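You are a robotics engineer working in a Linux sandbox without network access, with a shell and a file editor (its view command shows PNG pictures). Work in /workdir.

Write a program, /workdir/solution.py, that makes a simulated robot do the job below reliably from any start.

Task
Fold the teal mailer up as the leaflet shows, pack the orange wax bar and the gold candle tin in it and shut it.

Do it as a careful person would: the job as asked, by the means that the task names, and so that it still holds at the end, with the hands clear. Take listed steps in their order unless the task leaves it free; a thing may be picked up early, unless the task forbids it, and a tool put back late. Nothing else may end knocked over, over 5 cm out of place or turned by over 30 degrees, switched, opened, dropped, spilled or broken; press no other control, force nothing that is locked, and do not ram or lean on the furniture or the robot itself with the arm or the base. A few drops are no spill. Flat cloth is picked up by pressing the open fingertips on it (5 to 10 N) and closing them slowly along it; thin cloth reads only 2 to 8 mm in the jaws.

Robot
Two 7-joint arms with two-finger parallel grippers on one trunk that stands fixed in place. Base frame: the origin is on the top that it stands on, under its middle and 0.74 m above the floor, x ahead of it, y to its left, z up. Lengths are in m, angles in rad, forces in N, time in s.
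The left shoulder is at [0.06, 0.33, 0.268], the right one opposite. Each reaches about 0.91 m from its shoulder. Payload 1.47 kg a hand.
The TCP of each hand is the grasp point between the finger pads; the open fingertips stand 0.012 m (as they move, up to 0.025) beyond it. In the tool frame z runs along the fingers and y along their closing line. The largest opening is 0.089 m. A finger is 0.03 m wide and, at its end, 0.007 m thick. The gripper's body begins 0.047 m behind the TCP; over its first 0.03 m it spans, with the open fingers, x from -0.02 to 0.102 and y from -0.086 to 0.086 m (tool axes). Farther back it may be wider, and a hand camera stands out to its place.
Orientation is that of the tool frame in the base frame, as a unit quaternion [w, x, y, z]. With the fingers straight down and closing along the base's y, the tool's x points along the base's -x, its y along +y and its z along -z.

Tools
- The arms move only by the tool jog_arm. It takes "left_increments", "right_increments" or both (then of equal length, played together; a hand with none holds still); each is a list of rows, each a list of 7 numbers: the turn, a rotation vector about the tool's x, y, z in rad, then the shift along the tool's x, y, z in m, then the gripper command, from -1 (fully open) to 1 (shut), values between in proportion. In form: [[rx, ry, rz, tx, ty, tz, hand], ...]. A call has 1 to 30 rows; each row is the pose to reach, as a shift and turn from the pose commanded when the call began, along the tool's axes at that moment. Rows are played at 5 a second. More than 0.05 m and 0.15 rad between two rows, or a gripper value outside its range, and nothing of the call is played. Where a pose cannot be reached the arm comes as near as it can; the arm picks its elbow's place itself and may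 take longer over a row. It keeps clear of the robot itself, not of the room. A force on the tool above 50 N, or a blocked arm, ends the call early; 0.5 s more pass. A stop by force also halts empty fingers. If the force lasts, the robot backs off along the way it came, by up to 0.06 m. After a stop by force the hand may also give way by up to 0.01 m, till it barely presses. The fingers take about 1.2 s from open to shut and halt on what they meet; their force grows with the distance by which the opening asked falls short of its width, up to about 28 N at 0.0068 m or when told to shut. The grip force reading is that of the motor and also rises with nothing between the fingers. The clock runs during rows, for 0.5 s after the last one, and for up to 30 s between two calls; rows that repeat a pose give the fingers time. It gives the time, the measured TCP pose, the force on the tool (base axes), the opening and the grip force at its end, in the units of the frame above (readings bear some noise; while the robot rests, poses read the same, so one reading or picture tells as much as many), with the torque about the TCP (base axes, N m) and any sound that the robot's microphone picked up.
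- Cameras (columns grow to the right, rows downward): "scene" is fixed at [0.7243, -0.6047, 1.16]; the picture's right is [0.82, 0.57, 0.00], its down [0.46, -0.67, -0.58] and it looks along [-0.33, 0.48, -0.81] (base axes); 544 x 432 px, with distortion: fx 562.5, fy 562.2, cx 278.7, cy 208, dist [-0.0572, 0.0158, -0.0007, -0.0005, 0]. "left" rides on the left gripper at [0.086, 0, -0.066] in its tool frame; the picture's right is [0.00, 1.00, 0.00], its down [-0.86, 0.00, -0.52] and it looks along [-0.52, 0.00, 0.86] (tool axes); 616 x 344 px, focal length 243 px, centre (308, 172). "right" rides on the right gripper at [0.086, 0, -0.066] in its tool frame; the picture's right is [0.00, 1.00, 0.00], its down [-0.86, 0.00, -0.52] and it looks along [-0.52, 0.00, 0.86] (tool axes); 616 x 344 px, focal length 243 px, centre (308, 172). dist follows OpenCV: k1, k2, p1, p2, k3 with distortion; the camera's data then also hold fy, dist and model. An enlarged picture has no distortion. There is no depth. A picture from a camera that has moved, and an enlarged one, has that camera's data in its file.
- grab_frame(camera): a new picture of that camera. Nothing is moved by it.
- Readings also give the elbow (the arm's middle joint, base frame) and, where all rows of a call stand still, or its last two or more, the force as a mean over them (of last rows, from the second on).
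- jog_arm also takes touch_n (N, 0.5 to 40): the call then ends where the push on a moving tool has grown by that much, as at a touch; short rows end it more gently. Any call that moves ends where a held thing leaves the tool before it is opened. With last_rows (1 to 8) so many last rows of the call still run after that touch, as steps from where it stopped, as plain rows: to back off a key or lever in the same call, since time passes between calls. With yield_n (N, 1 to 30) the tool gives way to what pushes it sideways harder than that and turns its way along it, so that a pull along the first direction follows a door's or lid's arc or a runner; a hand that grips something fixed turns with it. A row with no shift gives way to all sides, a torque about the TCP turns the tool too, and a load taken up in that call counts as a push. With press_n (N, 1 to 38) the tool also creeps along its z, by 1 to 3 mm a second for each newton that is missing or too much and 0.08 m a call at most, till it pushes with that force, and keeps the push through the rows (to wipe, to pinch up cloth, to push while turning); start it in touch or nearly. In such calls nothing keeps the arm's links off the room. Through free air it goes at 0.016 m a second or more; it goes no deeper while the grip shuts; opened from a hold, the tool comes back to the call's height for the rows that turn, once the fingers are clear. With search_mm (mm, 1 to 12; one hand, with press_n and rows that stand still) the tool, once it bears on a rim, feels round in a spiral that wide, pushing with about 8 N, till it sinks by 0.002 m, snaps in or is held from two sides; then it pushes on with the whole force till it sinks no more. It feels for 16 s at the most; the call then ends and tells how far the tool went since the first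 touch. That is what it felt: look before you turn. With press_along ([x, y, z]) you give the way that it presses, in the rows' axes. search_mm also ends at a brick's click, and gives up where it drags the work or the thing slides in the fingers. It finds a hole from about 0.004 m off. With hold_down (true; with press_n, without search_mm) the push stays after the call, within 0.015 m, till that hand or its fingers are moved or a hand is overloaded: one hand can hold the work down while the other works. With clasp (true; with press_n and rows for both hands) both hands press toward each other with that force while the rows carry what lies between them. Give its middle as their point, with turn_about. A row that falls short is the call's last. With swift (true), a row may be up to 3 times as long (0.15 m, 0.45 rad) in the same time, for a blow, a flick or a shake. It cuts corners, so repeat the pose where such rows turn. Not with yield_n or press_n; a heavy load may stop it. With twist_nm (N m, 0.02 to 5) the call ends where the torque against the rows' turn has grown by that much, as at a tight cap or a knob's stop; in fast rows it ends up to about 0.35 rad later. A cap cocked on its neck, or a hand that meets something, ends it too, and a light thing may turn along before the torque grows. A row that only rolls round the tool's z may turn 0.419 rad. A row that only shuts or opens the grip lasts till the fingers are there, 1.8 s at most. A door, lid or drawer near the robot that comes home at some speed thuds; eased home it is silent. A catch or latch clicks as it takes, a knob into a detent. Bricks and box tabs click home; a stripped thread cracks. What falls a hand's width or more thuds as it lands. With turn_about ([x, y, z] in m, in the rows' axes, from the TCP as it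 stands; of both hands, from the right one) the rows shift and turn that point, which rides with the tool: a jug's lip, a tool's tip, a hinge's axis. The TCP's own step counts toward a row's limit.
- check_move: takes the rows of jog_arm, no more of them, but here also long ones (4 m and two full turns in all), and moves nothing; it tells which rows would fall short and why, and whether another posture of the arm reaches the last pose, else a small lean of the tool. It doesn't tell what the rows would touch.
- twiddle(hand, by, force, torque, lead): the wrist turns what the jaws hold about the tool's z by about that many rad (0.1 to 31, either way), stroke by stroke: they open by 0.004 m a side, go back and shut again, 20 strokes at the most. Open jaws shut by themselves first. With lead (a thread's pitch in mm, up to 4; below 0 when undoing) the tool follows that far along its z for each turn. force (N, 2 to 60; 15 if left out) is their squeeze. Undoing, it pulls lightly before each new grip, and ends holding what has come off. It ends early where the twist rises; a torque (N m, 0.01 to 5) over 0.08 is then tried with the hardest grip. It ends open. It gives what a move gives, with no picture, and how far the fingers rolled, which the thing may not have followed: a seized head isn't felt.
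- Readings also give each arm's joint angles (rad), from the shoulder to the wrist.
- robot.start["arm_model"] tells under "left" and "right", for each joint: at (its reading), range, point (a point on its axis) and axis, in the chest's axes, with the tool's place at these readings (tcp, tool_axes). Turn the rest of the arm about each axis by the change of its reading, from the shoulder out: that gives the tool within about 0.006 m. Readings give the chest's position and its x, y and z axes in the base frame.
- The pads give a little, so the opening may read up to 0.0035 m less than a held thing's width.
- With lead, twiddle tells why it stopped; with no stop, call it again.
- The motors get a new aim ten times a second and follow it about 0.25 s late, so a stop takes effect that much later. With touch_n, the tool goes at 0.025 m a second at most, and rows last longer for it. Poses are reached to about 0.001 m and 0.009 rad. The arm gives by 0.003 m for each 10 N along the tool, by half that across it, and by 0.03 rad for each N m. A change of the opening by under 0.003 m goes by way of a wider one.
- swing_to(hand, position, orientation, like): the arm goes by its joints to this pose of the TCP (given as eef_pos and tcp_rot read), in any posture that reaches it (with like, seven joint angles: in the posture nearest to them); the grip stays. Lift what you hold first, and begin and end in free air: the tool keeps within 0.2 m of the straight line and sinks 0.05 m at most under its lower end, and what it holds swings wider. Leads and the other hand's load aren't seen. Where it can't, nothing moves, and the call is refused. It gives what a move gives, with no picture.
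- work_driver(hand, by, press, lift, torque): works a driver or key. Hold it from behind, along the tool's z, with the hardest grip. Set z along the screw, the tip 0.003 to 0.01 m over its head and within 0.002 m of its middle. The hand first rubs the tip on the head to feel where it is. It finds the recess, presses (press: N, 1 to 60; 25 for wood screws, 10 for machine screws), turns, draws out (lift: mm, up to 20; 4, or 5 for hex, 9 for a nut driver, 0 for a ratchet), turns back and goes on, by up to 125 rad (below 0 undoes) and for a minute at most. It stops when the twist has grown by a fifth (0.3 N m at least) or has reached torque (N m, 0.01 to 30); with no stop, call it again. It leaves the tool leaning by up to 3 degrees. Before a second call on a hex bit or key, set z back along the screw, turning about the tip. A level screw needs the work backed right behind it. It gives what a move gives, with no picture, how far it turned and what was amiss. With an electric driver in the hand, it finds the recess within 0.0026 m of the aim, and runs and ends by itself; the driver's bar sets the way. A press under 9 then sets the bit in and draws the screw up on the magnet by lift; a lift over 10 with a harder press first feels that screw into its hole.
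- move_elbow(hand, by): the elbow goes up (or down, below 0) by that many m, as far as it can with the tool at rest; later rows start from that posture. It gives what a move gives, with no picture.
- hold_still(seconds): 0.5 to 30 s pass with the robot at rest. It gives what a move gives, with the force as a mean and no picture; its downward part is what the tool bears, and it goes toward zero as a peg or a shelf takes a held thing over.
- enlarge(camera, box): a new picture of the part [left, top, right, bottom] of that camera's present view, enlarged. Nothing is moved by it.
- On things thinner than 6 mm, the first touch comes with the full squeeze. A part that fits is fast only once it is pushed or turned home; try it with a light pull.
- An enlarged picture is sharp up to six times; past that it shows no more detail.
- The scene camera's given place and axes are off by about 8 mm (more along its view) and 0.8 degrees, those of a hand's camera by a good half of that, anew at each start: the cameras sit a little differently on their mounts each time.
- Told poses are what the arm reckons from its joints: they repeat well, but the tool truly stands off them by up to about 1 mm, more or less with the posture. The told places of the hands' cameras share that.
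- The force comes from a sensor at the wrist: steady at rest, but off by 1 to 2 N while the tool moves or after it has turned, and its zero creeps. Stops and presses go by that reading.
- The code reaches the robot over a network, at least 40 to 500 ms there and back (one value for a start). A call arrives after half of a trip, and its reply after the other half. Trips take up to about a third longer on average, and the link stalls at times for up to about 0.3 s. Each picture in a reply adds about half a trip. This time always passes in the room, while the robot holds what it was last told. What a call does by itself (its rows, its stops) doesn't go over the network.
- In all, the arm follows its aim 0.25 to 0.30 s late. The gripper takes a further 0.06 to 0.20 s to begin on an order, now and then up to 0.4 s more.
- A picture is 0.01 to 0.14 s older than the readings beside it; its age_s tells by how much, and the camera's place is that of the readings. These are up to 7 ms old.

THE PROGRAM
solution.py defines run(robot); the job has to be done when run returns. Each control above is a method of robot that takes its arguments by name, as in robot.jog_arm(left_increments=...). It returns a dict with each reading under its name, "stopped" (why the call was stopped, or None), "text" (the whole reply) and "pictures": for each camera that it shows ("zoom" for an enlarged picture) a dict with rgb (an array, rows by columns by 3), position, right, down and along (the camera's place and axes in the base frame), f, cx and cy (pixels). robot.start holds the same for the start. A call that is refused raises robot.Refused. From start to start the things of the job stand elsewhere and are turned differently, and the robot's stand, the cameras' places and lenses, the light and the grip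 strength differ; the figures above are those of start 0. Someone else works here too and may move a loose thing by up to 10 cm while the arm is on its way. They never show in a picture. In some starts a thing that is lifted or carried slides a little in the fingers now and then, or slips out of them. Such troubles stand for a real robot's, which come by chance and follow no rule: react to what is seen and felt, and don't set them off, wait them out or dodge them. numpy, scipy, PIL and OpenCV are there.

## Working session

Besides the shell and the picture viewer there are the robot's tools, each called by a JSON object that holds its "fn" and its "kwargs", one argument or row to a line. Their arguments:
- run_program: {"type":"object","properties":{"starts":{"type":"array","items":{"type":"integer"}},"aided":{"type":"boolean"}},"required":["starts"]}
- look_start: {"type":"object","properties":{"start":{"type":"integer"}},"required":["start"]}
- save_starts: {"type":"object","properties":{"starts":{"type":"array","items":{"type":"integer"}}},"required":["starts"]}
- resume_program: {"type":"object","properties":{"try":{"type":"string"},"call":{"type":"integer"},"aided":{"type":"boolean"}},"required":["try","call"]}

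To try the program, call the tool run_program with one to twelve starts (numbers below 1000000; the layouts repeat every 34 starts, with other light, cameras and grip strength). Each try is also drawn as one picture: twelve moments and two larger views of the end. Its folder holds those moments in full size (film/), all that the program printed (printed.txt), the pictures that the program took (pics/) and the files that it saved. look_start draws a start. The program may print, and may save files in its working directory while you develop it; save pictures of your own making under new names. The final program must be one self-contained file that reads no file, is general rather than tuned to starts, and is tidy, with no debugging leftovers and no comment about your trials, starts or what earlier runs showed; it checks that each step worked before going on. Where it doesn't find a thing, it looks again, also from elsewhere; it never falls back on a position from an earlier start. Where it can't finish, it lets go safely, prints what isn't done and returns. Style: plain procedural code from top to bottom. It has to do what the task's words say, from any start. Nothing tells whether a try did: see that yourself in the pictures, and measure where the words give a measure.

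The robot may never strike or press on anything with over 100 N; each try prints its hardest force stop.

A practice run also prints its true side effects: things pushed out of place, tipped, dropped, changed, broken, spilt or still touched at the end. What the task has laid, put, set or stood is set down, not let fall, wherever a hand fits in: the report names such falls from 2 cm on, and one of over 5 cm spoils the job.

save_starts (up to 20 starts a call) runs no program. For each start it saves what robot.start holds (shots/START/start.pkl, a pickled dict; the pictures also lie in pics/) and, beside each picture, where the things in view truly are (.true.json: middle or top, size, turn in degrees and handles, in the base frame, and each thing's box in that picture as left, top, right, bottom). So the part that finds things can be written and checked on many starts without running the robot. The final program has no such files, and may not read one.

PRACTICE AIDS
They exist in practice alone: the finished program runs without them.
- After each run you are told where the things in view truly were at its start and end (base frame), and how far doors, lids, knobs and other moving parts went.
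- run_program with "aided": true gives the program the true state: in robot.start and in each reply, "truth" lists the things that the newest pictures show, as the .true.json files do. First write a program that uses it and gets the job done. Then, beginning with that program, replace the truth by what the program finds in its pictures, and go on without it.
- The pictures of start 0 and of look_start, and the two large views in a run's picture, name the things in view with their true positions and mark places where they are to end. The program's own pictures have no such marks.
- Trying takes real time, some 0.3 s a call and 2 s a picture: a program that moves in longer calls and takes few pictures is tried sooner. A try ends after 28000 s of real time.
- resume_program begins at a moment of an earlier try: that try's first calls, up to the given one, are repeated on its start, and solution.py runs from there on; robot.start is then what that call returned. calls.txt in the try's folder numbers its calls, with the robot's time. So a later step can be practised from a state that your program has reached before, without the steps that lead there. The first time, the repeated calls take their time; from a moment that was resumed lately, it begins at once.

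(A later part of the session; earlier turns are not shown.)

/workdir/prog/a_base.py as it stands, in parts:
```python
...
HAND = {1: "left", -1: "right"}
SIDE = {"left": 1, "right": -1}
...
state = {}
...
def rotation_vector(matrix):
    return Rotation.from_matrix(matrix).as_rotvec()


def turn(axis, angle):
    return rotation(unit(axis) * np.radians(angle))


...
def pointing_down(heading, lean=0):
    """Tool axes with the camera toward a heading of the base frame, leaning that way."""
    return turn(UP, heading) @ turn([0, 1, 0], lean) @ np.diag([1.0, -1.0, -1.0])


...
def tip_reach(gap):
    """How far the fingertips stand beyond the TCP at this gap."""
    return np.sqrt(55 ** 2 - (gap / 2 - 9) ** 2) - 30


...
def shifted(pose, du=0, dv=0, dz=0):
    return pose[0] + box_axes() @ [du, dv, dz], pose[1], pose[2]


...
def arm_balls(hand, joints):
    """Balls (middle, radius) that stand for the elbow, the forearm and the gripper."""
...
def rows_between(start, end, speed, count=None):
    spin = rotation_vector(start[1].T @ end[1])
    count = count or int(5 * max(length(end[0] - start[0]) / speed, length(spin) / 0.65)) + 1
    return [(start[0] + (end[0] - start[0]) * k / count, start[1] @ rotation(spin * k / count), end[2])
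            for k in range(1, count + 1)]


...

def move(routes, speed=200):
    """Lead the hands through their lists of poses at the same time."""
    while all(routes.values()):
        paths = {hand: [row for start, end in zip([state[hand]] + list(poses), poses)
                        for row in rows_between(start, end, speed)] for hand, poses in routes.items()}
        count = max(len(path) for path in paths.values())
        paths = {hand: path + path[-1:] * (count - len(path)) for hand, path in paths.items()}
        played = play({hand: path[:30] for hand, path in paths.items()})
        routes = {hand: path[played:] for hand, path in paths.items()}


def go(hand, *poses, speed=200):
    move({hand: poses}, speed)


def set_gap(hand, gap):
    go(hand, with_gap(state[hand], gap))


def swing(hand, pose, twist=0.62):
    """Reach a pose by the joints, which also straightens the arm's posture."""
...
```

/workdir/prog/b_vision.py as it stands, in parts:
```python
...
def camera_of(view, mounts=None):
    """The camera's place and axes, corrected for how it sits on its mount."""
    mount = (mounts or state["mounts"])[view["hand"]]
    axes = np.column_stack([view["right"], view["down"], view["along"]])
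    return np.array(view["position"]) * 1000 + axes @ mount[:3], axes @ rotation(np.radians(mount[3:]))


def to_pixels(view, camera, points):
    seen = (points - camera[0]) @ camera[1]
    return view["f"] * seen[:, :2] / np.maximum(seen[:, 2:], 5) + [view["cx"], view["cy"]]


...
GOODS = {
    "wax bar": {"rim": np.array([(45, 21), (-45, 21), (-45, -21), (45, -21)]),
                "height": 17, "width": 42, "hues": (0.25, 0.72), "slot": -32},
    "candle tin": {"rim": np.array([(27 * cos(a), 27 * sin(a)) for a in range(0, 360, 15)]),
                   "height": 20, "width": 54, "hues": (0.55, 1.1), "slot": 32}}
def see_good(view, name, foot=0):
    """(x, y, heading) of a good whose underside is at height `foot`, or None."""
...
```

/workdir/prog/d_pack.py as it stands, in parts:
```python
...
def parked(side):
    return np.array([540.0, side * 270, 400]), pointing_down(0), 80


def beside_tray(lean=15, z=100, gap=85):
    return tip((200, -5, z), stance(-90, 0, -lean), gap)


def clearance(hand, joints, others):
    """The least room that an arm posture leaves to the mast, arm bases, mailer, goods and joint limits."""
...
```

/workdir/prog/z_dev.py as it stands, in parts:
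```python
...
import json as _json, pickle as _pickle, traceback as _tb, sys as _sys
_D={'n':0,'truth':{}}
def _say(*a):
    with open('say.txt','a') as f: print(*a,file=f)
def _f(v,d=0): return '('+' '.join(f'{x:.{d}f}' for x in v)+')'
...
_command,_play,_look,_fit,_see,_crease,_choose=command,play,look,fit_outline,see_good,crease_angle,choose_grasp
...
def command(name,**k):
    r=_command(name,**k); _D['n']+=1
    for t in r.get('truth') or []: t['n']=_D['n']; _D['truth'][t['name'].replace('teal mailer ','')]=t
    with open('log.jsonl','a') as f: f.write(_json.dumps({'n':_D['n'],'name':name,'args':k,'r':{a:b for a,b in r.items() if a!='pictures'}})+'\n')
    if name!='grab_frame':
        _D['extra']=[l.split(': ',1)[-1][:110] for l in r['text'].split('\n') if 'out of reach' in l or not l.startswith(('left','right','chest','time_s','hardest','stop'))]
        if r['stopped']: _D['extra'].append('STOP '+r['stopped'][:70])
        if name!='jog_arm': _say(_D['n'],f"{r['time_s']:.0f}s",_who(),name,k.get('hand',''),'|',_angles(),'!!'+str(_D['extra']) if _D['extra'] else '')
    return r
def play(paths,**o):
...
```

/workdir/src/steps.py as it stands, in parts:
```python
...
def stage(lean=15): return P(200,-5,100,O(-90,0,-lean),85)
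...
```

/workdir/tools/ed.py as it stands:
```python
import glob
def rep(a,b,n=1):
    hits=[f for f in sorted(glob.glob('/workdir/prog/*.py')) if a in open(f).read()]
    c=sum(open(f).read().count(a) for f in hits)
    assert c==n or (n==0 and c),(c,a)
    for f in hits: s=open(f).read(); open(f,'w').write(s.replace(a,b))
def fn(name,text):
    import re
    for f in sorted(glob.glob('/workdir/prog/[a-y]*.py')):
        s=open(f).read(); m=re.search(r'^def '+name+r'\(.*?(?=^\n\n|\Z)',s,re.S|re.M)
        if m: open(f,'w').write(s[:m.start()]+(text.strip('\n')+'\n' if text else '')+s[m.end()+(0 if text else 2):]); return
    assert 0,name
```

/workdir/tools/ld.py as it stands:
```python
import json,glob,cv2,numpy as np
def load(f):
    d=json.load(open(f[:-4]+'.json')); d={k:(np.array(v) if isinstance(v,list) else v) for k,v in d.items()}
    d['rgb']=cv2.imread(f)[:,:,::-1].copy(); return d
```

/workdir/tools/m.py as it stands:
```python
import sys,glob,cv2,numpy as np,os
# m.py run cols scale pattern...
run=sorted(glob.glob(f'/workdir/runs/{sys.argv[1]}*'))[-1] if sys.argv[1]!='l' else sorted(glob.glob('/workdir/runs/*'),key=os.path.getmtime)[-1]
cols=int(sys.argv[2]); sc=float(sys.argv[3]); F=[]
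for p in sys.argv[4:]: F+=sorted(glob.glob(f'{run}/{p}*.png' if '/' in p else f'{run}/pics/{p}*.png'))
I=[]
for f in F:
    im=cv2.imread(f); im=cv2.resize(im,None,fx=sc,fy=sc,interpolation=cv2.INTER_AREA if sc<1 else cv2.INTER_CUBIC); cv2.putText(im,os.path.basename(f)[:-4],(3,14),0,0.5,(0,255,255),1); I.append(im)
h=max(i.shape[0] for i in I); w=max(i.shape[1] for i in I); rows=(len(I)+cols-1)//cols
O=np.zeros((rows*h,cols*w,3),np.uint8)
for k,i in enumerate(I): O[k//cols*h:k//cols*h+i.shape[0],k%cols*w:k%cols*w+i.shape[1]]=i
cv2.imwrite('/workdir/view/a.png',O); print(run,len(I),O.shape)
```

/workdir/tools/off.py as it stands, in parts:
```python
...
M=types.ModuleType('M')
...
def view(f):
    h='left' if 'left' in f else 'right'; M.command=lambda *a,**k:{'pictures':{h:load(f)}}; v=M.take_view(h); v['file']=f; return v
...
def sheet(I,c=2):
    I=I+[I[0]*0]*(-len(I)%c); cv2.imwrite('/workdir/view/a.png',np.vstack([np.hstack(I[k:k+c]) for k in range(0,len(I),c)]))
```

```bash
cd /workdir && grep -l press_n runs/*/solution.py | tr '\n' ' '; echo; grep -h -B3 -A3 press_n $(grep -l press_n runs/*/solution.py | head -1) | head -40 | cut -c1-200; for r in 056_start13 056_start14 056_start17 048_start1; do echo "# $r"; sed -n '/== 1/,/== 2/p' runs/$r/say.txt | grep -E 'M\(' | cut -c1-120; done; ls; ls tools
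```

```text
runs/005_start17/solution.py runs/006_start5/solution.py runs/007_start5/solution.py runs/008_start5/solution.py runs/009_start5/solution.py runs/010_start5/solution.py runs/011_start5/solution.py runs/012_start5/solution.py runs/013_start5/solution.py runs/014_start5/solution.py runs/015_start5/solution.py runs/016_start5/solution.py runs/017_start5/solution.py runs/018_start5/solution.py runs/019_start5/solution.py runs/020_start5/solution.py runs/021_start5/solution.py runs/022_start5/solution.py runs/023_start5/solution.py runs/024_start5/solution.py runs/025_start5/solution.py runs/026_start5/solution.py runs/027_start5/solution.py runs/028_start5/solution.py runs/029_start5/solution.py runs/030_start5/solution.py runs/031_start5/solution.py runs/032_start5/solution.py runs/033_start5/solution.py runs/034_start5/solution.py runs/035_start5/solution.py runs/036_start5/solution.py runs/037_start5/solution.py runs/038_start5/solution.py runs/039_start5/solution.py runs/040_start5/solution.py runs/041_start13/solution.py 
            p,R=measured(h)
            e=(p-S[h][0])*1000; er=Rot.from_matrix(R@S[h][1].T).as_rotvec()*1000
            msg+=f" {h[0]} e{np.round(e,1).tolist()} r{np.round(er).astype(int).tolist()} F{r[h+'_force']} g{r[h+'_finger_gap']*1000:.1f}"
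            if r['stopped'] or 'press_n' in opt or 'yield_n' in opt or np.linalg.norm(e)>8: S[h]=(p,R,S[h][2])
        extra=[l for l in r['text'].split('\n') if not l.startswith(('left','right','chest','time_s'))]
        print(S['n'],r['time_s'],msg,'|',angles(),r['stopped'] or '',extra or '')
        if r['stopped']: break
# 056_start13
== 1 raise_front_wall call 10 edge 303.0 M(182 -130 2 60 0) bar(78 227 9 -34 0) tin(229 197 10 6 0)
15 28s drag_to_edge L Fl(4 -6 -1) | M(237 -141 2 61 0) 
== 2 raise_back_wall call 32 edge 303.0 F=86 fe-=-11 fe+=-11 M(237 -140 2 61 0) bar(78 227 9 -34 0) tin(229 197 10 6 0)
# 056_start14
== 1 raise_front_wall call 10 edge 351.0 M(183 -141 2 102 0) bar(199 263 9 49 0) tin(305 139 10 160 0)
15 28s drag_to_edge L | M(237 -143 2 102 0) 
21 38s drag_to_edge L | M(286 -138 2 102 0) 
28 45s raise_front_ L e(-2 0 6) q(1.5 0.4 -0.3 2.4 -0.4 0.1 2.4) Fl(3 1 12) | M(287 -140 2 102 0) 
== 2 raise_back_wall call 39 edge 351.0 F=82 M(286 -140 2 102 0) bar(199 263 9 49 0) tin(305 139 10 160 0)
# 056_start17
== 1 raise_front_wall call 10 edge 401.0 M(291 -129 2 93 0) bar(157 147 9 -35 0) tin(177 261 10 143 0)
15 28s drag_to_edge L | M(330 -137 2 92 0) 
22 34s raise_front_ L e(-2 -1 6) q(1.2 0.4 -0.1 2.4 -0.0 0.0 2.0) Fl(4 1 9) | M(331 -139 2 92 0) 
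30 58s raise_front_ L R | M(330 -137 2 92 0) 
== 2 raise_back_wall call 33 edge 401.0 F=83 M(330 -137 2 92 0) bar(157 147 9 -35 0) tin(177 261 10 143 0)
# 048_start1
__pycache__
pics
prog
runs
shots
solution.py
src
start0
tools
view
b
dry.py
dry2.py
dryall.py
ed.py
fitik.py
fits.py
gr.py
hand.py
layouts.json
ld.py
m.py
mk
mkx
off.py
parts.py
post.py
rect.py
s
summ.py
sw.py
tr.py
```

View /workdir/runs/056_start14/film.png

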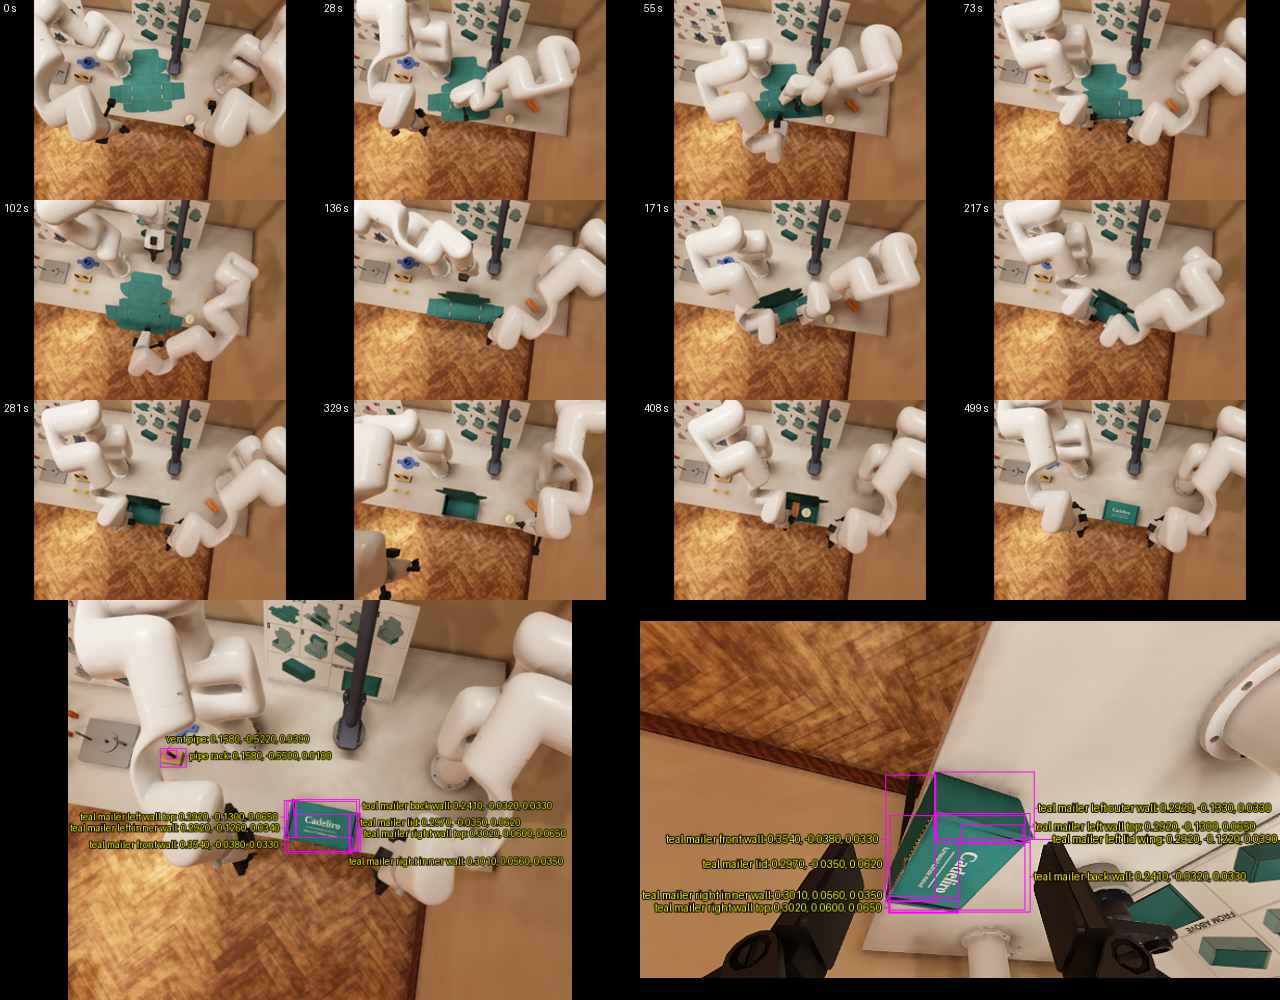

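```bash
cd /workdir && grep -l press_n runs/*/calls.txt | tr '\n' ' '; echo; grep -h press_n runs/005*/calls.txt runs/006*/calls.txt | cut -c1-200 | head; cut -c1-200 runs/005*/printed.txt | head -24;  for r in runs/04[2-7]*; do echo "# $r"; sed -n '/== 1/,/== 2/p' $r/say.txt | grep -E 'M\(' | cut -c1-100; done
```

```text
1 2.1  l e[58.3, -133.0, -7.8] r[2, -2, -2] F[0.0, 0.3, 0.0] g0.0 r e[30.3, 188.6, 20.8] r[-2, 0, 0] F[-0.1, -0.1, -0.1] g88.8 |  M[0.291, -0.129, 0.002] 93.0 t0 stopped in row 4 (left hand): the arm 
2 3.0  l e[0.0, 0.1, -0.1] r[0, 0, 0] F[0.1, 0.1, -0.1] g0.0 r e[0.0, 0.0, 0.0] r[0, 0, 0] F[0.1, -0.1, 0.0] g88.8 |  M[0.291, -0.129, 0.002] 93.0 t0  ['hardest press of base, trunk or arm so far: 39 
3 3.8  l e[0.0, 0.1, -0.1] r[0, 0, 0] F[0.0, 0.1, 0.0] g0.0 r e[0.0, 0.0, 0.0] r[0, 0, 0] F[0.1, 0.1, 0.0] g88.8 |  M[0.291, -0.129, 0.002] 93.0 t0  ['hardest press of base, trunk or arm so far: 39 N'
11 8.9  l e[-0.5, -0.1, 0.2] r[2, -2, -2] F[-0.2, -0.2, 0.0] g0.0 r e[0.2, -0.3, 0.3] r[5, 0, -3] F[0.5, -0.5, -1.0] g88.8 |  M[0.291, -0.129, 0.002] 93.0 t0  ['hardest press of base, trunk or arm so 
14 11.7  l e[1.2, 0.9, 0.6] r[6, -3, 767] F[0.3, -0.5, 0.8] g0.0 |  M[0.291, -0.129, 0.002] 93.0 t0 stopped in row 9 (left hand): the arm was blocked (forearm on something outside); the commanded pose
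# runs/042_start13
== 1 raise_front_wall call 10 edge 302.0 M(182 -130 2 60 0) bar(78 227 9 -34 0) tin(229 197 10 6 0)
15 25s drag_to_edge L | M(212 -144 2 60 0) 
22 32s drag_to_edge L | M(226 -148 2 60 0) 
29 37s drag_to_edge L | M(233 -150 2 61 0) 
36 43s drag_to_edge L | M(238 -151 2 61 0) 
== 2 raise_back_wall call 53 edge 302.0 F=84 fe-=-6 fe+=-6 M(238 -151 2 61 0) bar(78 227 9 -34 0) ti
# runs/043_start13
== 1 exp call 10 edge 303.0 M(182 -130 2 60 0) bar(78 227 9 -34 0) tin(229 197 10 6 0)
15 24s exp L Fl(4 -5 2) | M(195 -132 2 60 0) 
21 29s exp L | M(205 -134 2 61 0) 
27 34s exp L e(-0 0 3) Fl(3 -2 8) | M(229 -137 2 62 0) 
33 40s exp L Fl(6 -6 3) | M(216 -140 2 61 0) 
39 45s exp L Fl(4 -7 0) | M(206 -140 2 61 0) 
51 57s exp L | M(223 -142 2 62 0) 
57 64s exp L Fl(5 -6 3) | M(204 -144 2 61 0) 
== END call 59 M(204 -144 2 61 0) bar(78 227 9 -34 0) tin(229 197 10 6 0)
# runs/043_start3
== 1 exp call 10 edge 403.0 M(203 -82 2 89 0) bar(259 335 9 -96 0) tin(138 220 10 99 0)
15 28s exp L Fl(1 2 6) | M(219 -86 2 89 0) 
21 34s exp L | M(207 -88 2 89 0) 
27 41s exp L e(-1 0 3) Fl(1 4 9) | M(230 -92 2 89 0) 
33 48s exp L Fl(2 -2 7) | M(206 -97 2 89 0) 
39 56s exp L | M(223 -98 2 89 0) 
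45 63s exp L | M(219 -98 2 89 0) 
51 70s exp L | M(200 -101 2 89 0) 
57 80s exp L | M(219 -103 2 89 0) 
== END call 59 M(219 -103 2 89 0) bar(259 335 9 -96 0) tin(138 220 10 99 0)
# runs/043_start37
== 1 exp call 10 edge 403.0 M(203 -82 2 89 0) bar(259 335 9 -96 0) tin(138 220 10 99 0)
15 25s exp L | M(219 -86 2 89 0) 
21 30s exp L | M(205 -88 2 89 0) 
27 36s exp L e(-1 -0 3) Fl(1 8 2) | M(225 -92 2 89 0) 
33 43s exp L | M(205 -97 2 89 0) 
39 50s exp L | M(225 -98 2 89 0) 
45 56s exp L Fl(-1 4 -6) | M(223 -98 2 89 0) 
51 62s exp L | M(208 -100 2 89 0) 
57 71s exp L | M(228 -103 2 88 0) 
== END call 59 M(228 -103 2 88 0) bar(259 335 9 -96 0) tin(138 220 10 99 0)
# runs/044_start1
== 1 raise_front_wall call 10 edge 401.0 M(181 -77 2 122 0) bar(212 272 9 -130 0) tin(284 117 10 -51
15 30s drag_to_edge L | M(181 -148 2 121 0) 
21 40s drag_to_edge L | M(221 -151 2 120 0) 
27 48s drag_to_edge L | M(261 -151 2 120 0) 
33 57s drag_to_edge L | M(297 -149 2 120 0) 
39 66s drag_to_edge L | M(339 -142 2 120 0) 
49 82s raise_front_ Fl(3 1 17) R | F=129 B=2 M(338 -145 4 119 3) 
50 84s overfold Fl(3 1 17) R e(-0 -4 2) Fr(-0 -7 1) | F=134 B=0 M(338 -146 2 119 0) 
== 2 raise_back_wall call 58 edge 401.0 F=82 M(338 -145 2 119 0) bar(212 272 9 -130 0) tin(284 117 1
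# runs/044_start13
== 1 raise_front_wall call 10 edge 303.0 M(182 -130 2 60 0) bar(78 227 9 -34 0) tin(229 197 10 6 0)
15 28s drag_to_edge L Fl(4 -6 -1) | M(240 -140 2 61 0) 
== 2 raise_back_wall call 32 edge 303.0 F=86 fe-=-11 fe+=-11 M(240 -140 2 61 0) bar(78 227 9 -34 0) 
# runs/044_start14
== 1 raise_front_wall call 10 edge 351.0 M(183 -141 2 102 0) bar(199 263 9 49 0) tin(305 139 10 160 
15 28s drag_to_edge L | M(237 -143 2 102 0) 
21 37s drag_to_edge L | M(286 -138 2 102 0) 
29 45s press_down L e(-2 -0 9) q(1.5 0.4 -0.3 2.4 -0.4 0.1 2.4) Fl(6 -0 17) | M(286 -140 2 102 0) 
== 2 raise_back_wall call 39 edge 351.0 F=82 M(285 -140 2 102 0) bar(199 263 9 49 0) tin(305 139 10 
# runs/045_start1
# runs/046_start1
# runs/047_start1
```

```bash
cd /workdir && sed -n '/^def exp/,/^STEPS\|^_LAST/p' runs/043_start3/solution.py | head -30 | cut -c1-220; grep -E 'exp L' runs/043_start3/say.txt | grep -E 'Fl|M\(' | cut -c1-100
```

```text
def exp():
    go("right", (np.array([state["edge"] + 60, -340, 230]), pointing_down(-45), 80))
    sg=1
    V=pointing_down(30)
    for name,axes,gap,part,depth,speed in (('vert',V,0,(0,0,0),1.5,50),('vert fast',V,0,(0,0,0),1.5,150),('vert deep',V,0,(0,0,0),3,50),
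        ('open',V,60,(0,0,0),1.5,50),('edge10',V@turn([1,0,0],10),0,None,1.5,50),('edge30',V@turn([1,0,0],30),0,None,1.5,50),('corner',pointing_down(30,8),0,(15,0,0),1.5,50),('vert slow',V,0,(0,0,0),1.5,15)):
        b=tb(); stroke=np.array([50*sg,0]); sg=1 if b[0]<215 else -1; stroke=np.array([50*sg,0])
        if part is None: part=(0,-7*np.sign(axes[2,1]),0)
        s=np.r_[b[:2]-stroke/2,3-depth]-axes@(np.array(part)+UP*tip_reach(gap))
        go('left',(s+25*UP,axes,gap)); f0=np.array(state['reading']['left_force'])
        go('left',(s,axes,gap),speed=40); f1=np.array(state['reading']['left_force'])
        go('left',(s+np.r_[stroke,0],axes,gap),speed=speed); f2=np.array(state['reading']['left_force'])
        go('left',shifted(state['left'],dz=25))
        _say('RATIO',name,sg,'%.2f'%((tb()-b)[0]/stroke[0]),_f(f1-f0,1),_f(f2-f0,1))
STEPS=STEPS[:1]+(('x',exp),); _LAST=2
15 28s exp L Fl(1 2 6) | M(219 -86 2 89 0) 
21 34s exp L | M(207 -88 2 89 0) 
26 39s exp L e(-1 -1 3) Fl(2 0 8) |  
27 41s exp L e(-1 0 3) Fl(1 4 9) | M(230 -92 2 89 0) 
33 48s exp L Fl(2 -2 7) | M(206 -97 2 89 0) 
39 56s exp L | M(223 -98 2 89 0) 
45 63s exp L | M(219 -98 2 89 0) 
51 70s exp L | M(200 -101 2 89 0) 
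57 80s exp L | M(219 -103 2 89 0) 
```

```bash
cd /workdir && grep RATIO runs/043_start3/say.txt runs/043_start13/say.txt | cut -d: -f2; python - <<'P'
import json
for r in ('044_start1',):
    for l in open(f'runs/{r}/log.jsonl'):
        d=json.loads(l)
        if d['name']=='jog_arm' and 13<=d['n']<=15:
            r=d['r']; a=d['args']['left_increments']
            print(d['n'],len(a),[[round(x*1000,1) for x in a[k][3:6]] for k in (min(2,len(a)-1),-1)],r['left_eef_pos'],r['left_joint angles'])
P
python tools/m.py 056_start3 3 0.7 '*' 2>&1 | tail -1; ls runs/056_start3/pics | tail -8
```

```text
RATIO vert 1 0.32 (0.0 1.0 4.2) (-2.1 0.5 5.9)
RATIO vert fast -1 0.24 (-0.6 1.3 5.1) (2.6 0.6 5.3)
RATIO vert deep 1 0.46 (-0.1 2.2 7.6) (-3.2 1.1 8.9)
RATIO open -1 0.48 (0.0 -0.1 3.8) (3.1 1.5 7.1)
RATIO edge10 1 0.34 (-1.3 0.0 1.4) (-1.1 0.3 2.0)
RATIO edge30 -1 0.08 (-0.7 -0.4 0.9) (-0.6 -0.8 0.7)
RATIO corner -1 0.38 (1.2 0.3 4.2) (2.1 0.0 5.1)
RATIO vert slow 1 0.38 (1.3 0.2 2.6) (-0.7 1.1 3.8)
RATIO vert 1 0.26 (-0.3 0.8 2.5) (-0.8 0.6 3.6)
RATIO vert fast 1 0.22 (-0.1 1.3 3.1) (-1.5 0.9 3.1)
RATIO vert deep 1 0.46 (-1.3 1.8 6.7) (-3.2 1.2 9.2)
RATIO open -1 0.26 (-0.2 0.1 2.6) (1.0 1.5 4.2)
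RATIO edge10 -1 0.20 (0.4 1.1 1.9) (1.4 -0.3 1.5)
RATIO edge30 1 0.02 (-0.4 0.2 -0.7) (-0.4 0.2 0.1)
RATIO corner 1 0.32 (0.3 0.5 2.7) (-1.7 1.1 3.9)
RATIO vert slow -1 0.38 (-0.4 -0.6 2.0) (1.2 0.7 4.2)
13 1 [[0.0, 0.0, 0.0], [0.0, 0.0, 0.0]] [0.1813, -0.0342, 0.1142] [1.002, -0.108, 0.251, 2.519, 0.033, 0.726, 1.573]
14 3 [[0.0, 0.0, 80.0], [0.0, 0.0, 80.0]] [0.1813, -0.0345, 0.0343] [0.988, 0.12, 0.253, 2.559, -0.07, 0.471, 1.649]
15 21 [[-2.6, 7.2, 10.0], [-47.2, 129.6, 3.0]] [0.1812, -0.1725, 0.0311] [1.114, 0.468, 0.227, 2.047, -0.173, 0.648, 1.803]
/workdir/runs/056_start3 10 (1208, 1293, 3)
012_right.json
012_right.png
021_left.json
021_left.png
022_right.json
022_right.png
023_scene.json
023_scene.png
```

```bash
cd /workdir && cat tools/fits.py | head -40; cat tools/off.py | head -40; ls runs/056_start17/pics | tail -50 | grep png | tr '\n' ' '; grep -n grab_frame runs/056_start17/calls.txt | tail -30 | cut -c1-80 | head -12
```

```text
# fits.py RUN [calls]: draw logged fits
import sys,pickle; sys.path.insert(0,'/workdir/tools')
from off import *
def records(d):
    P=[(f[:-5]+'.png',np.array(json.load(open(f))['position'])) for f in sorted(glob.glob(d+'/pics/*_[lr]*.json'))]
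    if not os.path.exists(d+'/fits.pkl'): return
    f=open(d+'/fits.pkl','rb'); last=None; at=0
    while 1:
        try: n,vs,st,box,cal,truth=pickle.load(f)
        except EOFError: return
        if n==last: continue
        last=n; files=[]
        for h,p in vs:
            c=[k for k,(g,q) in enumerate(P) if k>=at and h in os.path.basename(g) and np.abs(q-p).max()<2e-4]
            if c: files.append(P[c[0]][0]); at=c[0]+1
        if len(files)==len(vs): yield n,files,st,box,cal,truth
def setup(rec):
    n,files,st,box,cal,truth=rec; M.state.update(pickle.loads(pickle.dumps(st)),box=box); return [view(f) for f in files]
if __name__=='__main__':
    I=[]
    for a in sys.argv[1:]:
        r,c=a.split(':'); d=sorted(glob.glob(f'/workdir/runs/{r}*'))[0]
        for rec in records(d):
            if str(rec[0]) in c.split(','):
                V=setup(rec); o=M.fit_outline(V,rec[3],rec[4]); M.state.update(box=o[1],fold=o[2],mounts=o[3]); print(rec[0],o[0],o[1]); I+=[draw(v) for v in V]
    sheet(I)
# offline helpers: load the program, feed it saved pictures
import sys,glob,json,os,time; sys.path.insert(0,'/workdir/tools')
from ld import *
import types
M=types.ModuleType('M')
for f in sorted(glob.glob('/workdir/prog/[a-y]_*.py')): exec(compile(open(f).read(),f,'exec'),M.__dict__)
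np.set_printoptions(precision=2,suppress=True,linewidth=200)
def reset(): M.state.update(white={},mounts={h:np.zeros(6) for h in M.SIDE},fold={},box=np.array([220,-70,90.]))
def view(f):
    h='left' if 'left' in f else 'right'; M.command=lambda *a,**k:{'pictures':{h:load(f)}}; v=M.take_view(h); v['file']=f; return v
def draw(v,sc=1):
    S=M.state; im=v['rgb'][:,:,::-1].copy(); im[v['hidden']]=(90,0,90); im=cv2.resize(im,None,fx=sc,fy=sc); sh=M.folded_panels(S['fold'])
    ch,n,off=M.match_outline(v,S['box'],sh,S['mounts'],3); px=M.outline_pixels(v,S['box'],sh,S['mounts'])[ch]
    for p,o in zip(px,off): cv2.circle(im,tuple(np.round((p+.5)*sc-.5).astype(int)),1,(0,255,255) if abs(o)<2 else (0,0,255),-1)
    cv2.putText(im,os.path.basename(v['file'])[:-4],(3,14),0,0.5,(255,0,0),1)
    return im
def sheet(I,c=2):
    I=I+[I[0]*0]*(-len(I)%c); cv2.imwrite('/workdir/view/a.png',np.vstack([np.hstack(I[k:k+c]) for k in range(0,len(I),c)]))
194_left.png 195_right.png 202_left.png 207_right.png 216_left.png 222_right.png 227_left.png 233_right.png 239_left.png 244_right.png 250_left.png 255_right.png 261_left.png 266_right.png 272_left.png 277_right.png 283_left.png 288_right.png 293_left.png 299_right.png 304_left.png 310_right.png 313_left.png 314_right.png 315_scene.png 124:124 243.7 s grab_frame
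141:141 275.0 s grab_frame
142:142 275.2 s grab_frame
146:146 279.7 s grab_frame
147:147 279.9 s grab_frame
162:162 308.5 s grab_frame
163:163 308.7 s grab_frame
169:169 318.5 s grab_frame
174:174 328.3 s grab_frame
182:182 346.7 s grab_frame
187:187 358.9 s grab_frame
192:192 370.7 s grab_frame
```

```bash
cd /workdir && ls runs/056_start14/pics | grep png | sed -n '44,66p' | tr '\n' ' '; python - <<'P'
import cv2,numpy as np,glob
F=['runs/056_start17/pics/216_left.png','runs/056_start17/pics/222_right.png']
L=sorted(glob.glob('runs/056_start14/pics/*.png'))
g=[int(l.split()[0]) for l in open('runs/056_start14/calls.txt') if 'grab_frame' in l]
L=[f for f in L if not f.split('/')[-1].startswith('000')]
print(len(L),len(g))
m=dict(zip(g,L))
F+=[m[n] for n in (184,194,205,219)]; print(F)
I=[cv2.imread(f) for f in F]
cv2.imwrite('view/a.png',np.vstack([np.hstack(I[k:k+2]) for k in range(0,6,2)]))
P
```

```text
162_right.png 168_left.png 169_right.png 187_left.png 188_right.png 192_left.png 193_right.png 209_left.png 210_right.png 218_left.png 223_right.png 229_right.png 230_left.png 231_right.png 240_left.png 242_left.png 244_left.png 250_left.png 255_left.png 256_left.png 257_right.png 269_left.png 270_right.png 77 77
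['runs/056_start17/pics/216_left.png', 'runs/056_start17/pics/222_right.png', 'runs/056_start14/pics/218_left.png', 'runs/056_start14/pics/229_right.png', 'runs/056_start14/pics/240_left.png', 'runs/056_start14/pics/255_left.png']
```

View /workdir/view/a.png

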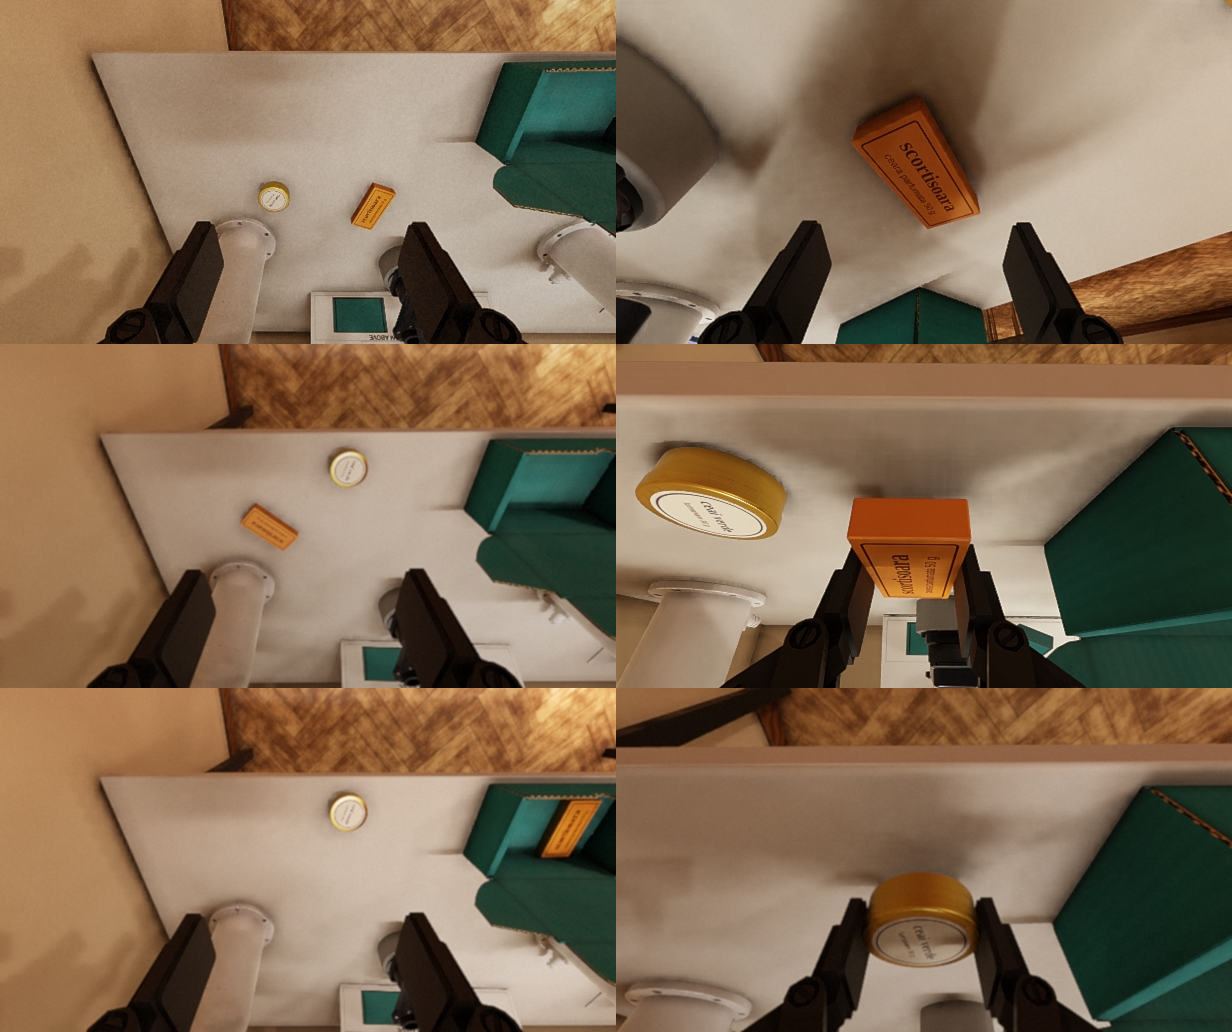

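```bash
cd /workdir && cat > tools/goods.py <<'P'
# offline test of see_good on logged pictures
import sys,pickle; sys.path.insert(0,'/workdir/tools')
from off import *
def frames(d):
    L=[f for f in sorted(glob.glob(d+'/pics/*.png')) if not os.path.basename(f).startswith('000')]
    G=[]; T={}
    for l in open(d+'/log.jsonl'):
        e=json.loads(l)
        for t in e['r'].get('truth') or []: T[t['name']]=t
        if e['name']=='grab_frame': G.append((e['n'],e['args']['camera'],dict(T),R))
        elif 'left_eef_pos' in e['r']: R=e['r']
    if len(L)!=len(G): print('skip',d,len(L),len(G)); return
    for f,g in zip(L,G):
        if g[1]!='scene': yield (f,)+g
if __name__=='__main__':
  bad=[]; E=[]; N=0
  for r in sys.argv[1:]:
    for d in sorted(glob.glob(f'/workdir/runs/{r}*')):
        p=sorted(glob.glob(d+'/stage[1-9].pkl'))
        if not p: continue
        M.state.update(pickle.load(open(p[0],'rb'))[2])
        p5=[pickle.load(open(d+f'/stage{k}.pkl','rb'))[1] if os.path.exists(d+f'/stage{k}.pkl') else (0 if k==5 and p[0][-5]>'5' else 9999) for k in (5,6)]
        for f,n,h,T,R in frames(d):
            if not (n<11 or p5[0]+3<n<p5[1]): continue
            M.state['reading']=R; v=view(f)
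            for name,full in (('wax bar','orange wax bar'),('candle tin','gold candle tin')):
                if full not in T: continue
                c=np.array(T[full]['centre'])*1000; px=M.to_pixels(v,M.camera_of(v),c[None])[0]
                vis=25<px[0]<590 and 25<px[1]<320 and v['rgb'][int(px[1]),int(px[0]),0]>70 and c[1]>0
                foot=c[2]-M.GOODS[name]['height']/2; foot=30 if foot>15 else 0
                o=M.see_good(v,name,foot); N+=vis
                e=None if o is None else np.linalg.norm(o[:2]-c[:2])
                if vis and e is not None: E.append(e)
                if (vis and o is None) or (e is not None and e>8): print(f[14:],n,name,c.round(),px.round(),o); bad.append((v,px))
  print(N,'visible',len(E),'seen; err mean %.1f max %.1f'%(np.mean(E),np.max(E)))
  I=[]
  for v,px in bad[:12]:
    im=v['rgb'][:,:,::-1].copy(); im[v['hidden']]//=2; im=cv2.getRectSubPix(im,(150,150),tuple(map(float,px))); I.append(im)
  if I: sheet(I,6)
P
python tools/goods.py 056 | tail -40 | cut -c1-130; python - <<'P'
import sys,pickle; sys.path.insert(0,'/workdir/tools')
from goods import *
for d,ns in (('runs/056_start14',(184,194,219)),('runs/056_start17',(187,182))):
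    M.state.update(pickle.load(open(d+'/stage1.pkl','rb'))[2]); print(M.state['white'])
    for f,n,h,T,R in frames(d):
        if n in ns:
            M.state['reading']=R; v=view(f); w=M.state['white'][h]; rgb=v['rgb']*w.mean()/w; r,g,b=np.moveaxis(rgb,2,0); warm=(r-b)/(r+b+20)
            for full in ('orange wax bar','gold candle tin'):
                c=np.array(T[full]['centre'])*1000; x,y=M.to_pixels(v,M.camera_of(v),c[None])[0].astype(int); s=np.s_[max(y-40,0):y+40,max(x-40,0):x+40]
                m=warm[s]>.25
                if m.any(): print(n,full,'warm',np.percentile(warm[s][m],[10,50,90]),'hue',np.percentile(v['hue'][s][m],[10,50,90]),'hidden %.2f'%v['hidden'][s][m].mean())
P
```

```text
056_start13/pics/012_right.png 10 candle tin [229. 197.  10.] [328. 302.] None
056_start13/pics/200_left.png 168 candle tin [229. 197.  10.] [308. 170.] None
056_start14/pics/007_left.png 6 candle tin [305. 139.  10.] [290. 132.] None
056_start14/pics/008_right.png 7 wax bar [199. 263.   9.] [ 17. 185.] [190.07 252.25  47.  ]
056_start14/pics/218_left.png 184 candle tin [305. 140.  10.] [347. 122.] None
056_start14/pics/229_right.png 194 wax bar [289.  44.  36.] [297. 216.] None
056_start14/pics/230_left.png 195 wax bar [289.  44.  37.] [407. 200.] [-310.    154.03   96.  ]
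056_start14/pics/230_left.png 195 candle tin [305. 140.  10.] [363. 188.] None
056_start14/pics/231_right.png 196 wax bar [289.  44.  37.] [297. 218.] None
056_start14/pics/240_left.png 205 candle tin [305. 140.  10.] [347. 122.] None
056_start14/pics/242_left.png 207 wax bar [ 279. -189.   12.] [604. 173.] [ 263.88 -188.68   34.5 ]
056_start14/pics/242_left.png 207 candle tin [305. 140.  10.] [407. 159.] None
056_start14/pics/255_left.png 219 wax bar [ 279. -189.   12.] [692. 201.] [240.89  36.8   30.5 ]
056_start14/pics/255_left.png 219 candle tin [292.  44.  40.] [304. 232.] None
056_start14/pics/256_left.png 220 wax bar [ 279. -189.   12.] [692. 201.] [-28.14 229.45 145.  ]
056_start14/pics/256_left.png 220 candle tin [292.  44.  40.] [303. 231.] None
056_start14/pics/257_right.png 221 wax bar [ 279. -189.   12.] [271. 195.] [ 255.07 -187.87    1.5 ]
056_start14/pics/257_right.png 221 candle tin [292.  44.  40.] [164. 197.] None
056_start17/pics/216_left.png 182 candle tin [177. 261.  10.] [273. 196.] None
056_start17/pics/222_right.png 187 wax bar [153.  87.   9.] [307. 172.] None
056_start17/pics/233_right.png 197 wax bar [153.  87.   9.] [306. 172.] None
056_start17/pics/244_right.png 207 wax bar [153.  87.   9.] [307. 170.] None
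056_start17/pics/250_left.png 212 candle tin [177. 261.  10.] [273. 195.] None
056_start17/pics/255_right.png 217 wax bar [153.  87.   9.] [305. 172.] None
056_start17/pics/266_right.png 227 wax bar [153.  87.   9.] [309. 170.] None
056_start17/pics/277_right.png 237 wax bar [153.  87.   9.] [306. 171.] None
056_start17/pics/288_right.png 247 wax bar [153.  87.   9.] [306. 172.] None
056_start17/pics/293_left.png 252 candle tin [177. 261.  10.] [273. 195.] None
056_start17/pics/299_right.png 257 wax bar [153.  87.   9.] [306. 170.] None
056_start17/pics/304_left.png 262 candle tin [177. 261.  10.] [274. 195.] None
056_start17/pics/310_right.png 267 wax bar [153.  87.   9.] [305. 171.] None
056_start17/pics/313_left.png 270 wax bar [153.  87.   9.] [377. 236.] [-317.54  235.43   71.5 ]
056_start17/pics/313_left.png 270 candle tin [177. 261.  10.] [312. 229.] None
056_start17/pics/314_right.png 271 candle tin [177. 261.  10.] [ 99. 229.] None
056_start24/pics/005_left.png 4 candle tin [204. 224.  10.] [241. 187.] None
056_start24/pics/006_right.png 5 candle tin [204. 224.  10.] [ 44. 186.] None
056_start24/pics/009_right.png 8 wax bar [218. 345.   9.] [332. 334.] [222.41 336.48   1.  ]
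056_start24/pics/009_right.png 8 candle tin [204. 224.  10.] [341. 306.] None
056_start3/pics/012_right.png 10 candle tin [138. 220.  10.] [373. 308.] None
85 visible 50 seen; err mean 24.7 max 609.0
{'left': array([205.03, 185.5 , 167.39], dtype=float32), 'right': array([223.  , 210.11, 190.59], dtype=float32)}
184 orange wax bar warm [0.41 0.48 0.56] hue [0.42 0.52 0.55] hidden 0.00
184 gold candle tin warm [0.27 0.34 0.41] hue [0.44 0.48 0.62] hidden 0.00
194 orange wax bar warm [0.49 0.66 0.76] hue [0.36 0.41 0.54] hidden 0.00
194 gold candle tin warm [0.5  0.62 0.67] hue [0.55 0.58 0.65] hidden 0.00
219 gold candle tin warm [0.54 0.67 0.72] hue [0.5  0.54 0.61] hidden 0.00
{'left': array([188.  , 173.19, 157.27], dtype=float32), 'right': array([194.79, 182.12, 166.62], dtype=float32)}
182 orange wax bar warm [0.4  0.56 0.8 ] hue [0.4  0.59 0.63] hidden 0.03
182 gold candle tin warm [0.27 0.4  0.57] hue [0.62 0.68 0.79] hidden 0.00
187 orange wax bar warm [0.5  0.67 0.76] hue [0.32 0.38 0.4 ] hidden 0.00
```

```bash
cd /workdir && python - <<'P'
import sys,pickle; sys.path.insert(0,'/workdir/tools')
from off import *
d='runs/056_start13'
M.state.update(pickle.load(open(d+'/stage5.pkl','rb'))[2]); M.state['box']=np.array([236,-155,90.])
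for l in open(d+'/log.jsonl'):
    e=json.loads(l)
    if e['n']==172:
        r=e['r']; q=np.array(r['right_joint angles']); print(r['right_eef_pos'],q,r['left_joint angles'],r['left_elbow'],r['right_elbow'])
        el,ar,gr=M.arm_balls('right',q)
        for p,rad in el+ar+gr: print(p.round(),rad,'mast %.0f'%(np.linalg.norm(p[:2])-rad),'Lbase %.0f'%(np.linalg.norm(p-np.clip(p,(60,330,0),(60,330,268)))-rad))
        print(M.clearance('right',q,[]))
        print([ (p.round(),rad) for p,rad in M.arm_balls('left',np.array(r['left_joint angles']))[0]])
P
ls runs/056_start13/film; grep -l check_move runs/*/calls.txt
```

```text
[0.0935, 0.2135, 0.0768] [0.89 0.44 0.53 2.08 0.44 0.56 1.51] [-0.534, 0.065, 0.689, 1.489, -0.037, 1.6, 0.155] [0.1279, 0.331, 0.5581] [0.1438, -0.184, 0.5139]
[ 139. -233.  533.] 60 mast 211 Lbase 567
[ 226. -200.  495.] 60 mast 242 Lbase 540
[  63. -168.  532.] 60 mast 119 Lbase 504
[ 248. -143.  542.] 60 mast 226 Lbase 518
[  85. -111.  579.] 60 mast 79 Lbase 480
[162. -72. 495.] 55 mast 122 Lbase 418
[158. -17. 430.] 55 mast 104 Lbase 340
[154.  38. 364.] 55 mast 104 Lbase 266
[150.  93. 298.] 55 mast 122 Lbase 200
[129. 193. 157.] 50 mast 182 Lbase 104
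[157. 177. 219.] 50 mast 186 Lbase 131
[175. 167. 259.] 50 mast 191 Lbase 149
[192. 157. 300.] 50 mast 198 Lbase 170
[197. 155. 104.] 33 mast 217 Lbase 189
[ 79. 141. 121.] 18 mast 143 Lbase 172
[148. 263. 122.] 18 mast 283 Lbase 93
[102. 208. 184.] 25 mast 207 Lbase 104
7.7229725236145725
[(array([ 76., 340., 561.]), 60), (array([115., 248., 561.]), 60), (array([141., 415., 554.]), 60), (array([113., 251., 639.]), 60), (array([139., 419., 632.]), 60)]
00_0s.png
01_297s.png
02_1044s.png
03_2381s.png
04_3593s.png
05_5420s.png
06_7375s.png
07_9533s.png
08_11705s.png
09_14373s.png
10_17649s.png
11_21363s.png
runs/006_start5/calls.txt
runs/021_start5/calls.txt
```

```bash
cd /workdir && python -c "
import cv2
i=cv2.imread('runs/056_start13/film.png'); cv2.imwrite('view/a.png',i[600:])"
```

```text
(no output)
```

View /workdir/view/a.png

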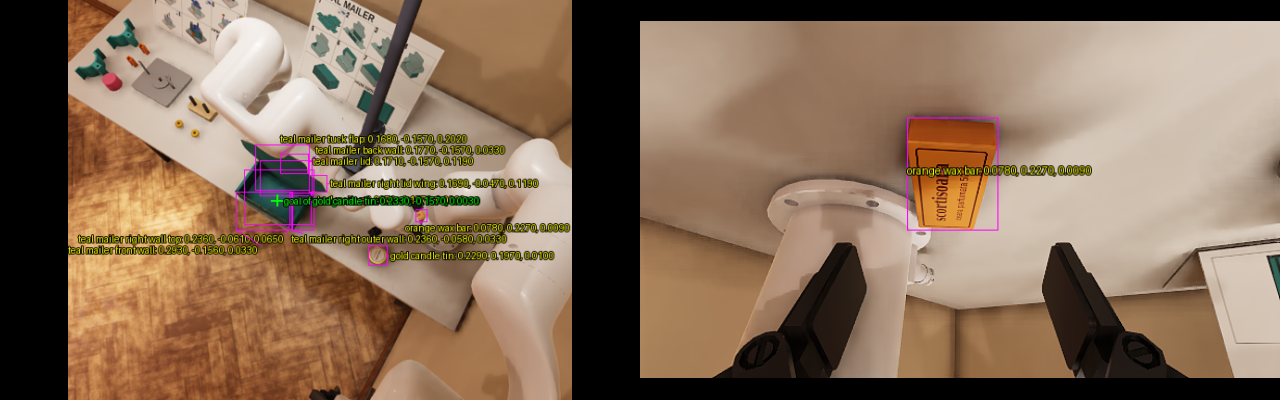

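```bash
cd /workdir && cat tools/mkx; python - <<'P'
import sys; sys.path.insert(0,'tools')
from ed import *
fn('move','''def move(routes, speed=200):
    """Lead the hands through their lists of poses at the same time."""
    for _ in range(10):
        paths = {hand: [row for start, end in zip([state[hand]] + list(poses), poses)
                        for row in rows_between(start, end, speed)] for hand, poses in routes.items()}
        count = max(len(path) for path in paths.values())
        paths = {hand: path + path[-1:] * (count - len(path)) for hand, path in paths.items()}
        played = play({hand: path[:30] for hand, path in paths.items()})
        if played == count:
            return
        routes = {hand: path[played:] for hand, path in paths.items()}
    raise RuntimeError("a move keeps falling short")
''')
s=open('prog/z_dev.py').read()
s=s.replace("    r=_command(name,**k); _D['n']+=1\n","    if _D['n']>800 or _time.time()-_D['t0']>2400: _say('FAILED budget'); raise SystemExit\n    r=_command(name,**k); _D['n']+=1\n").replace("_D={'n':0,","import time as _time\n_D={'t0':_time.time(),'n':0,")
open('prog/z_dev.py','w').write(s)
P
grep -n "while " prog/*.py
cat > /tmp/x.py <<'P'
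def exp():
    state['box']=np.array([236,-155,90.]); state['edge']=303
    def probe(hand,a,b,axes,gap):
        o,R,_=state[hand]
        P=[np.r_[p,8]-axes[:,2]*tip_reach(42) for p in np.linspace(a,b,28)]
        rows=[np.r_[rotation_vector(R.T@axes),R.T@(p-o)/1000,1-gap/44.5].tolist() for p in P]
        t=_command('check_move',**{hand+'_increments':rows})
        k=re.findall(r'row (\d+)',t['text'])
        if not _D.get('shown'): _D['shown']=1; _say(list(t),t['text'][:900])
        return (_f(np.linspace(a,b,28)[int(k[0])-1])+('b' if 'body' in t['text'][:200] else '?')) if k else 'ok'
    for hand in ('right','left'):
        o=HAND[-SIDE[hand]]
        swing(o,parked(SIDE[o])); swing(hand,shifted(beside_tray(),0,-60,160)); go(hand,beside_tray())
        for gap in (85,55):
          set_gap(hand,gap)
          for heading in (30,0,-30,-60,-90):
            if gap==55 and heading not in (0,-30): continue
            _say(hand,gap,heading,'base',[probe(hand,(78,160),(78,268),pointing_down(heading,lean)@turn([1,0,0],roll),gap) for lean,roll in ((12,0),(28,0),(45,0),(28,12),(28,-12))],
                 'mast',[probe(hand,(50,180),(50,72),pointing_down(heading,lean),gap) for lean in (12,28)])
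STEPS=(('x',exp),); _LAST=1
P
tools/mkx /tmp/x.py
```

```text
#!/bin/bash
# mkx file [run stage]: dev build whose stage list is patched by an experiment file
cd /workdir; f=$1; shift
tools/mk 9 "$@"; cat $f >> solution.py; python -m py_compile solution.py
prog/z_dev.py:23:    while f.f_code.co_name in ('go','move','rest','swing','untwist','set_gap','play','look','locate','command','dwell','<genexpr>','<dictcomp>'): f=f.f_back
```

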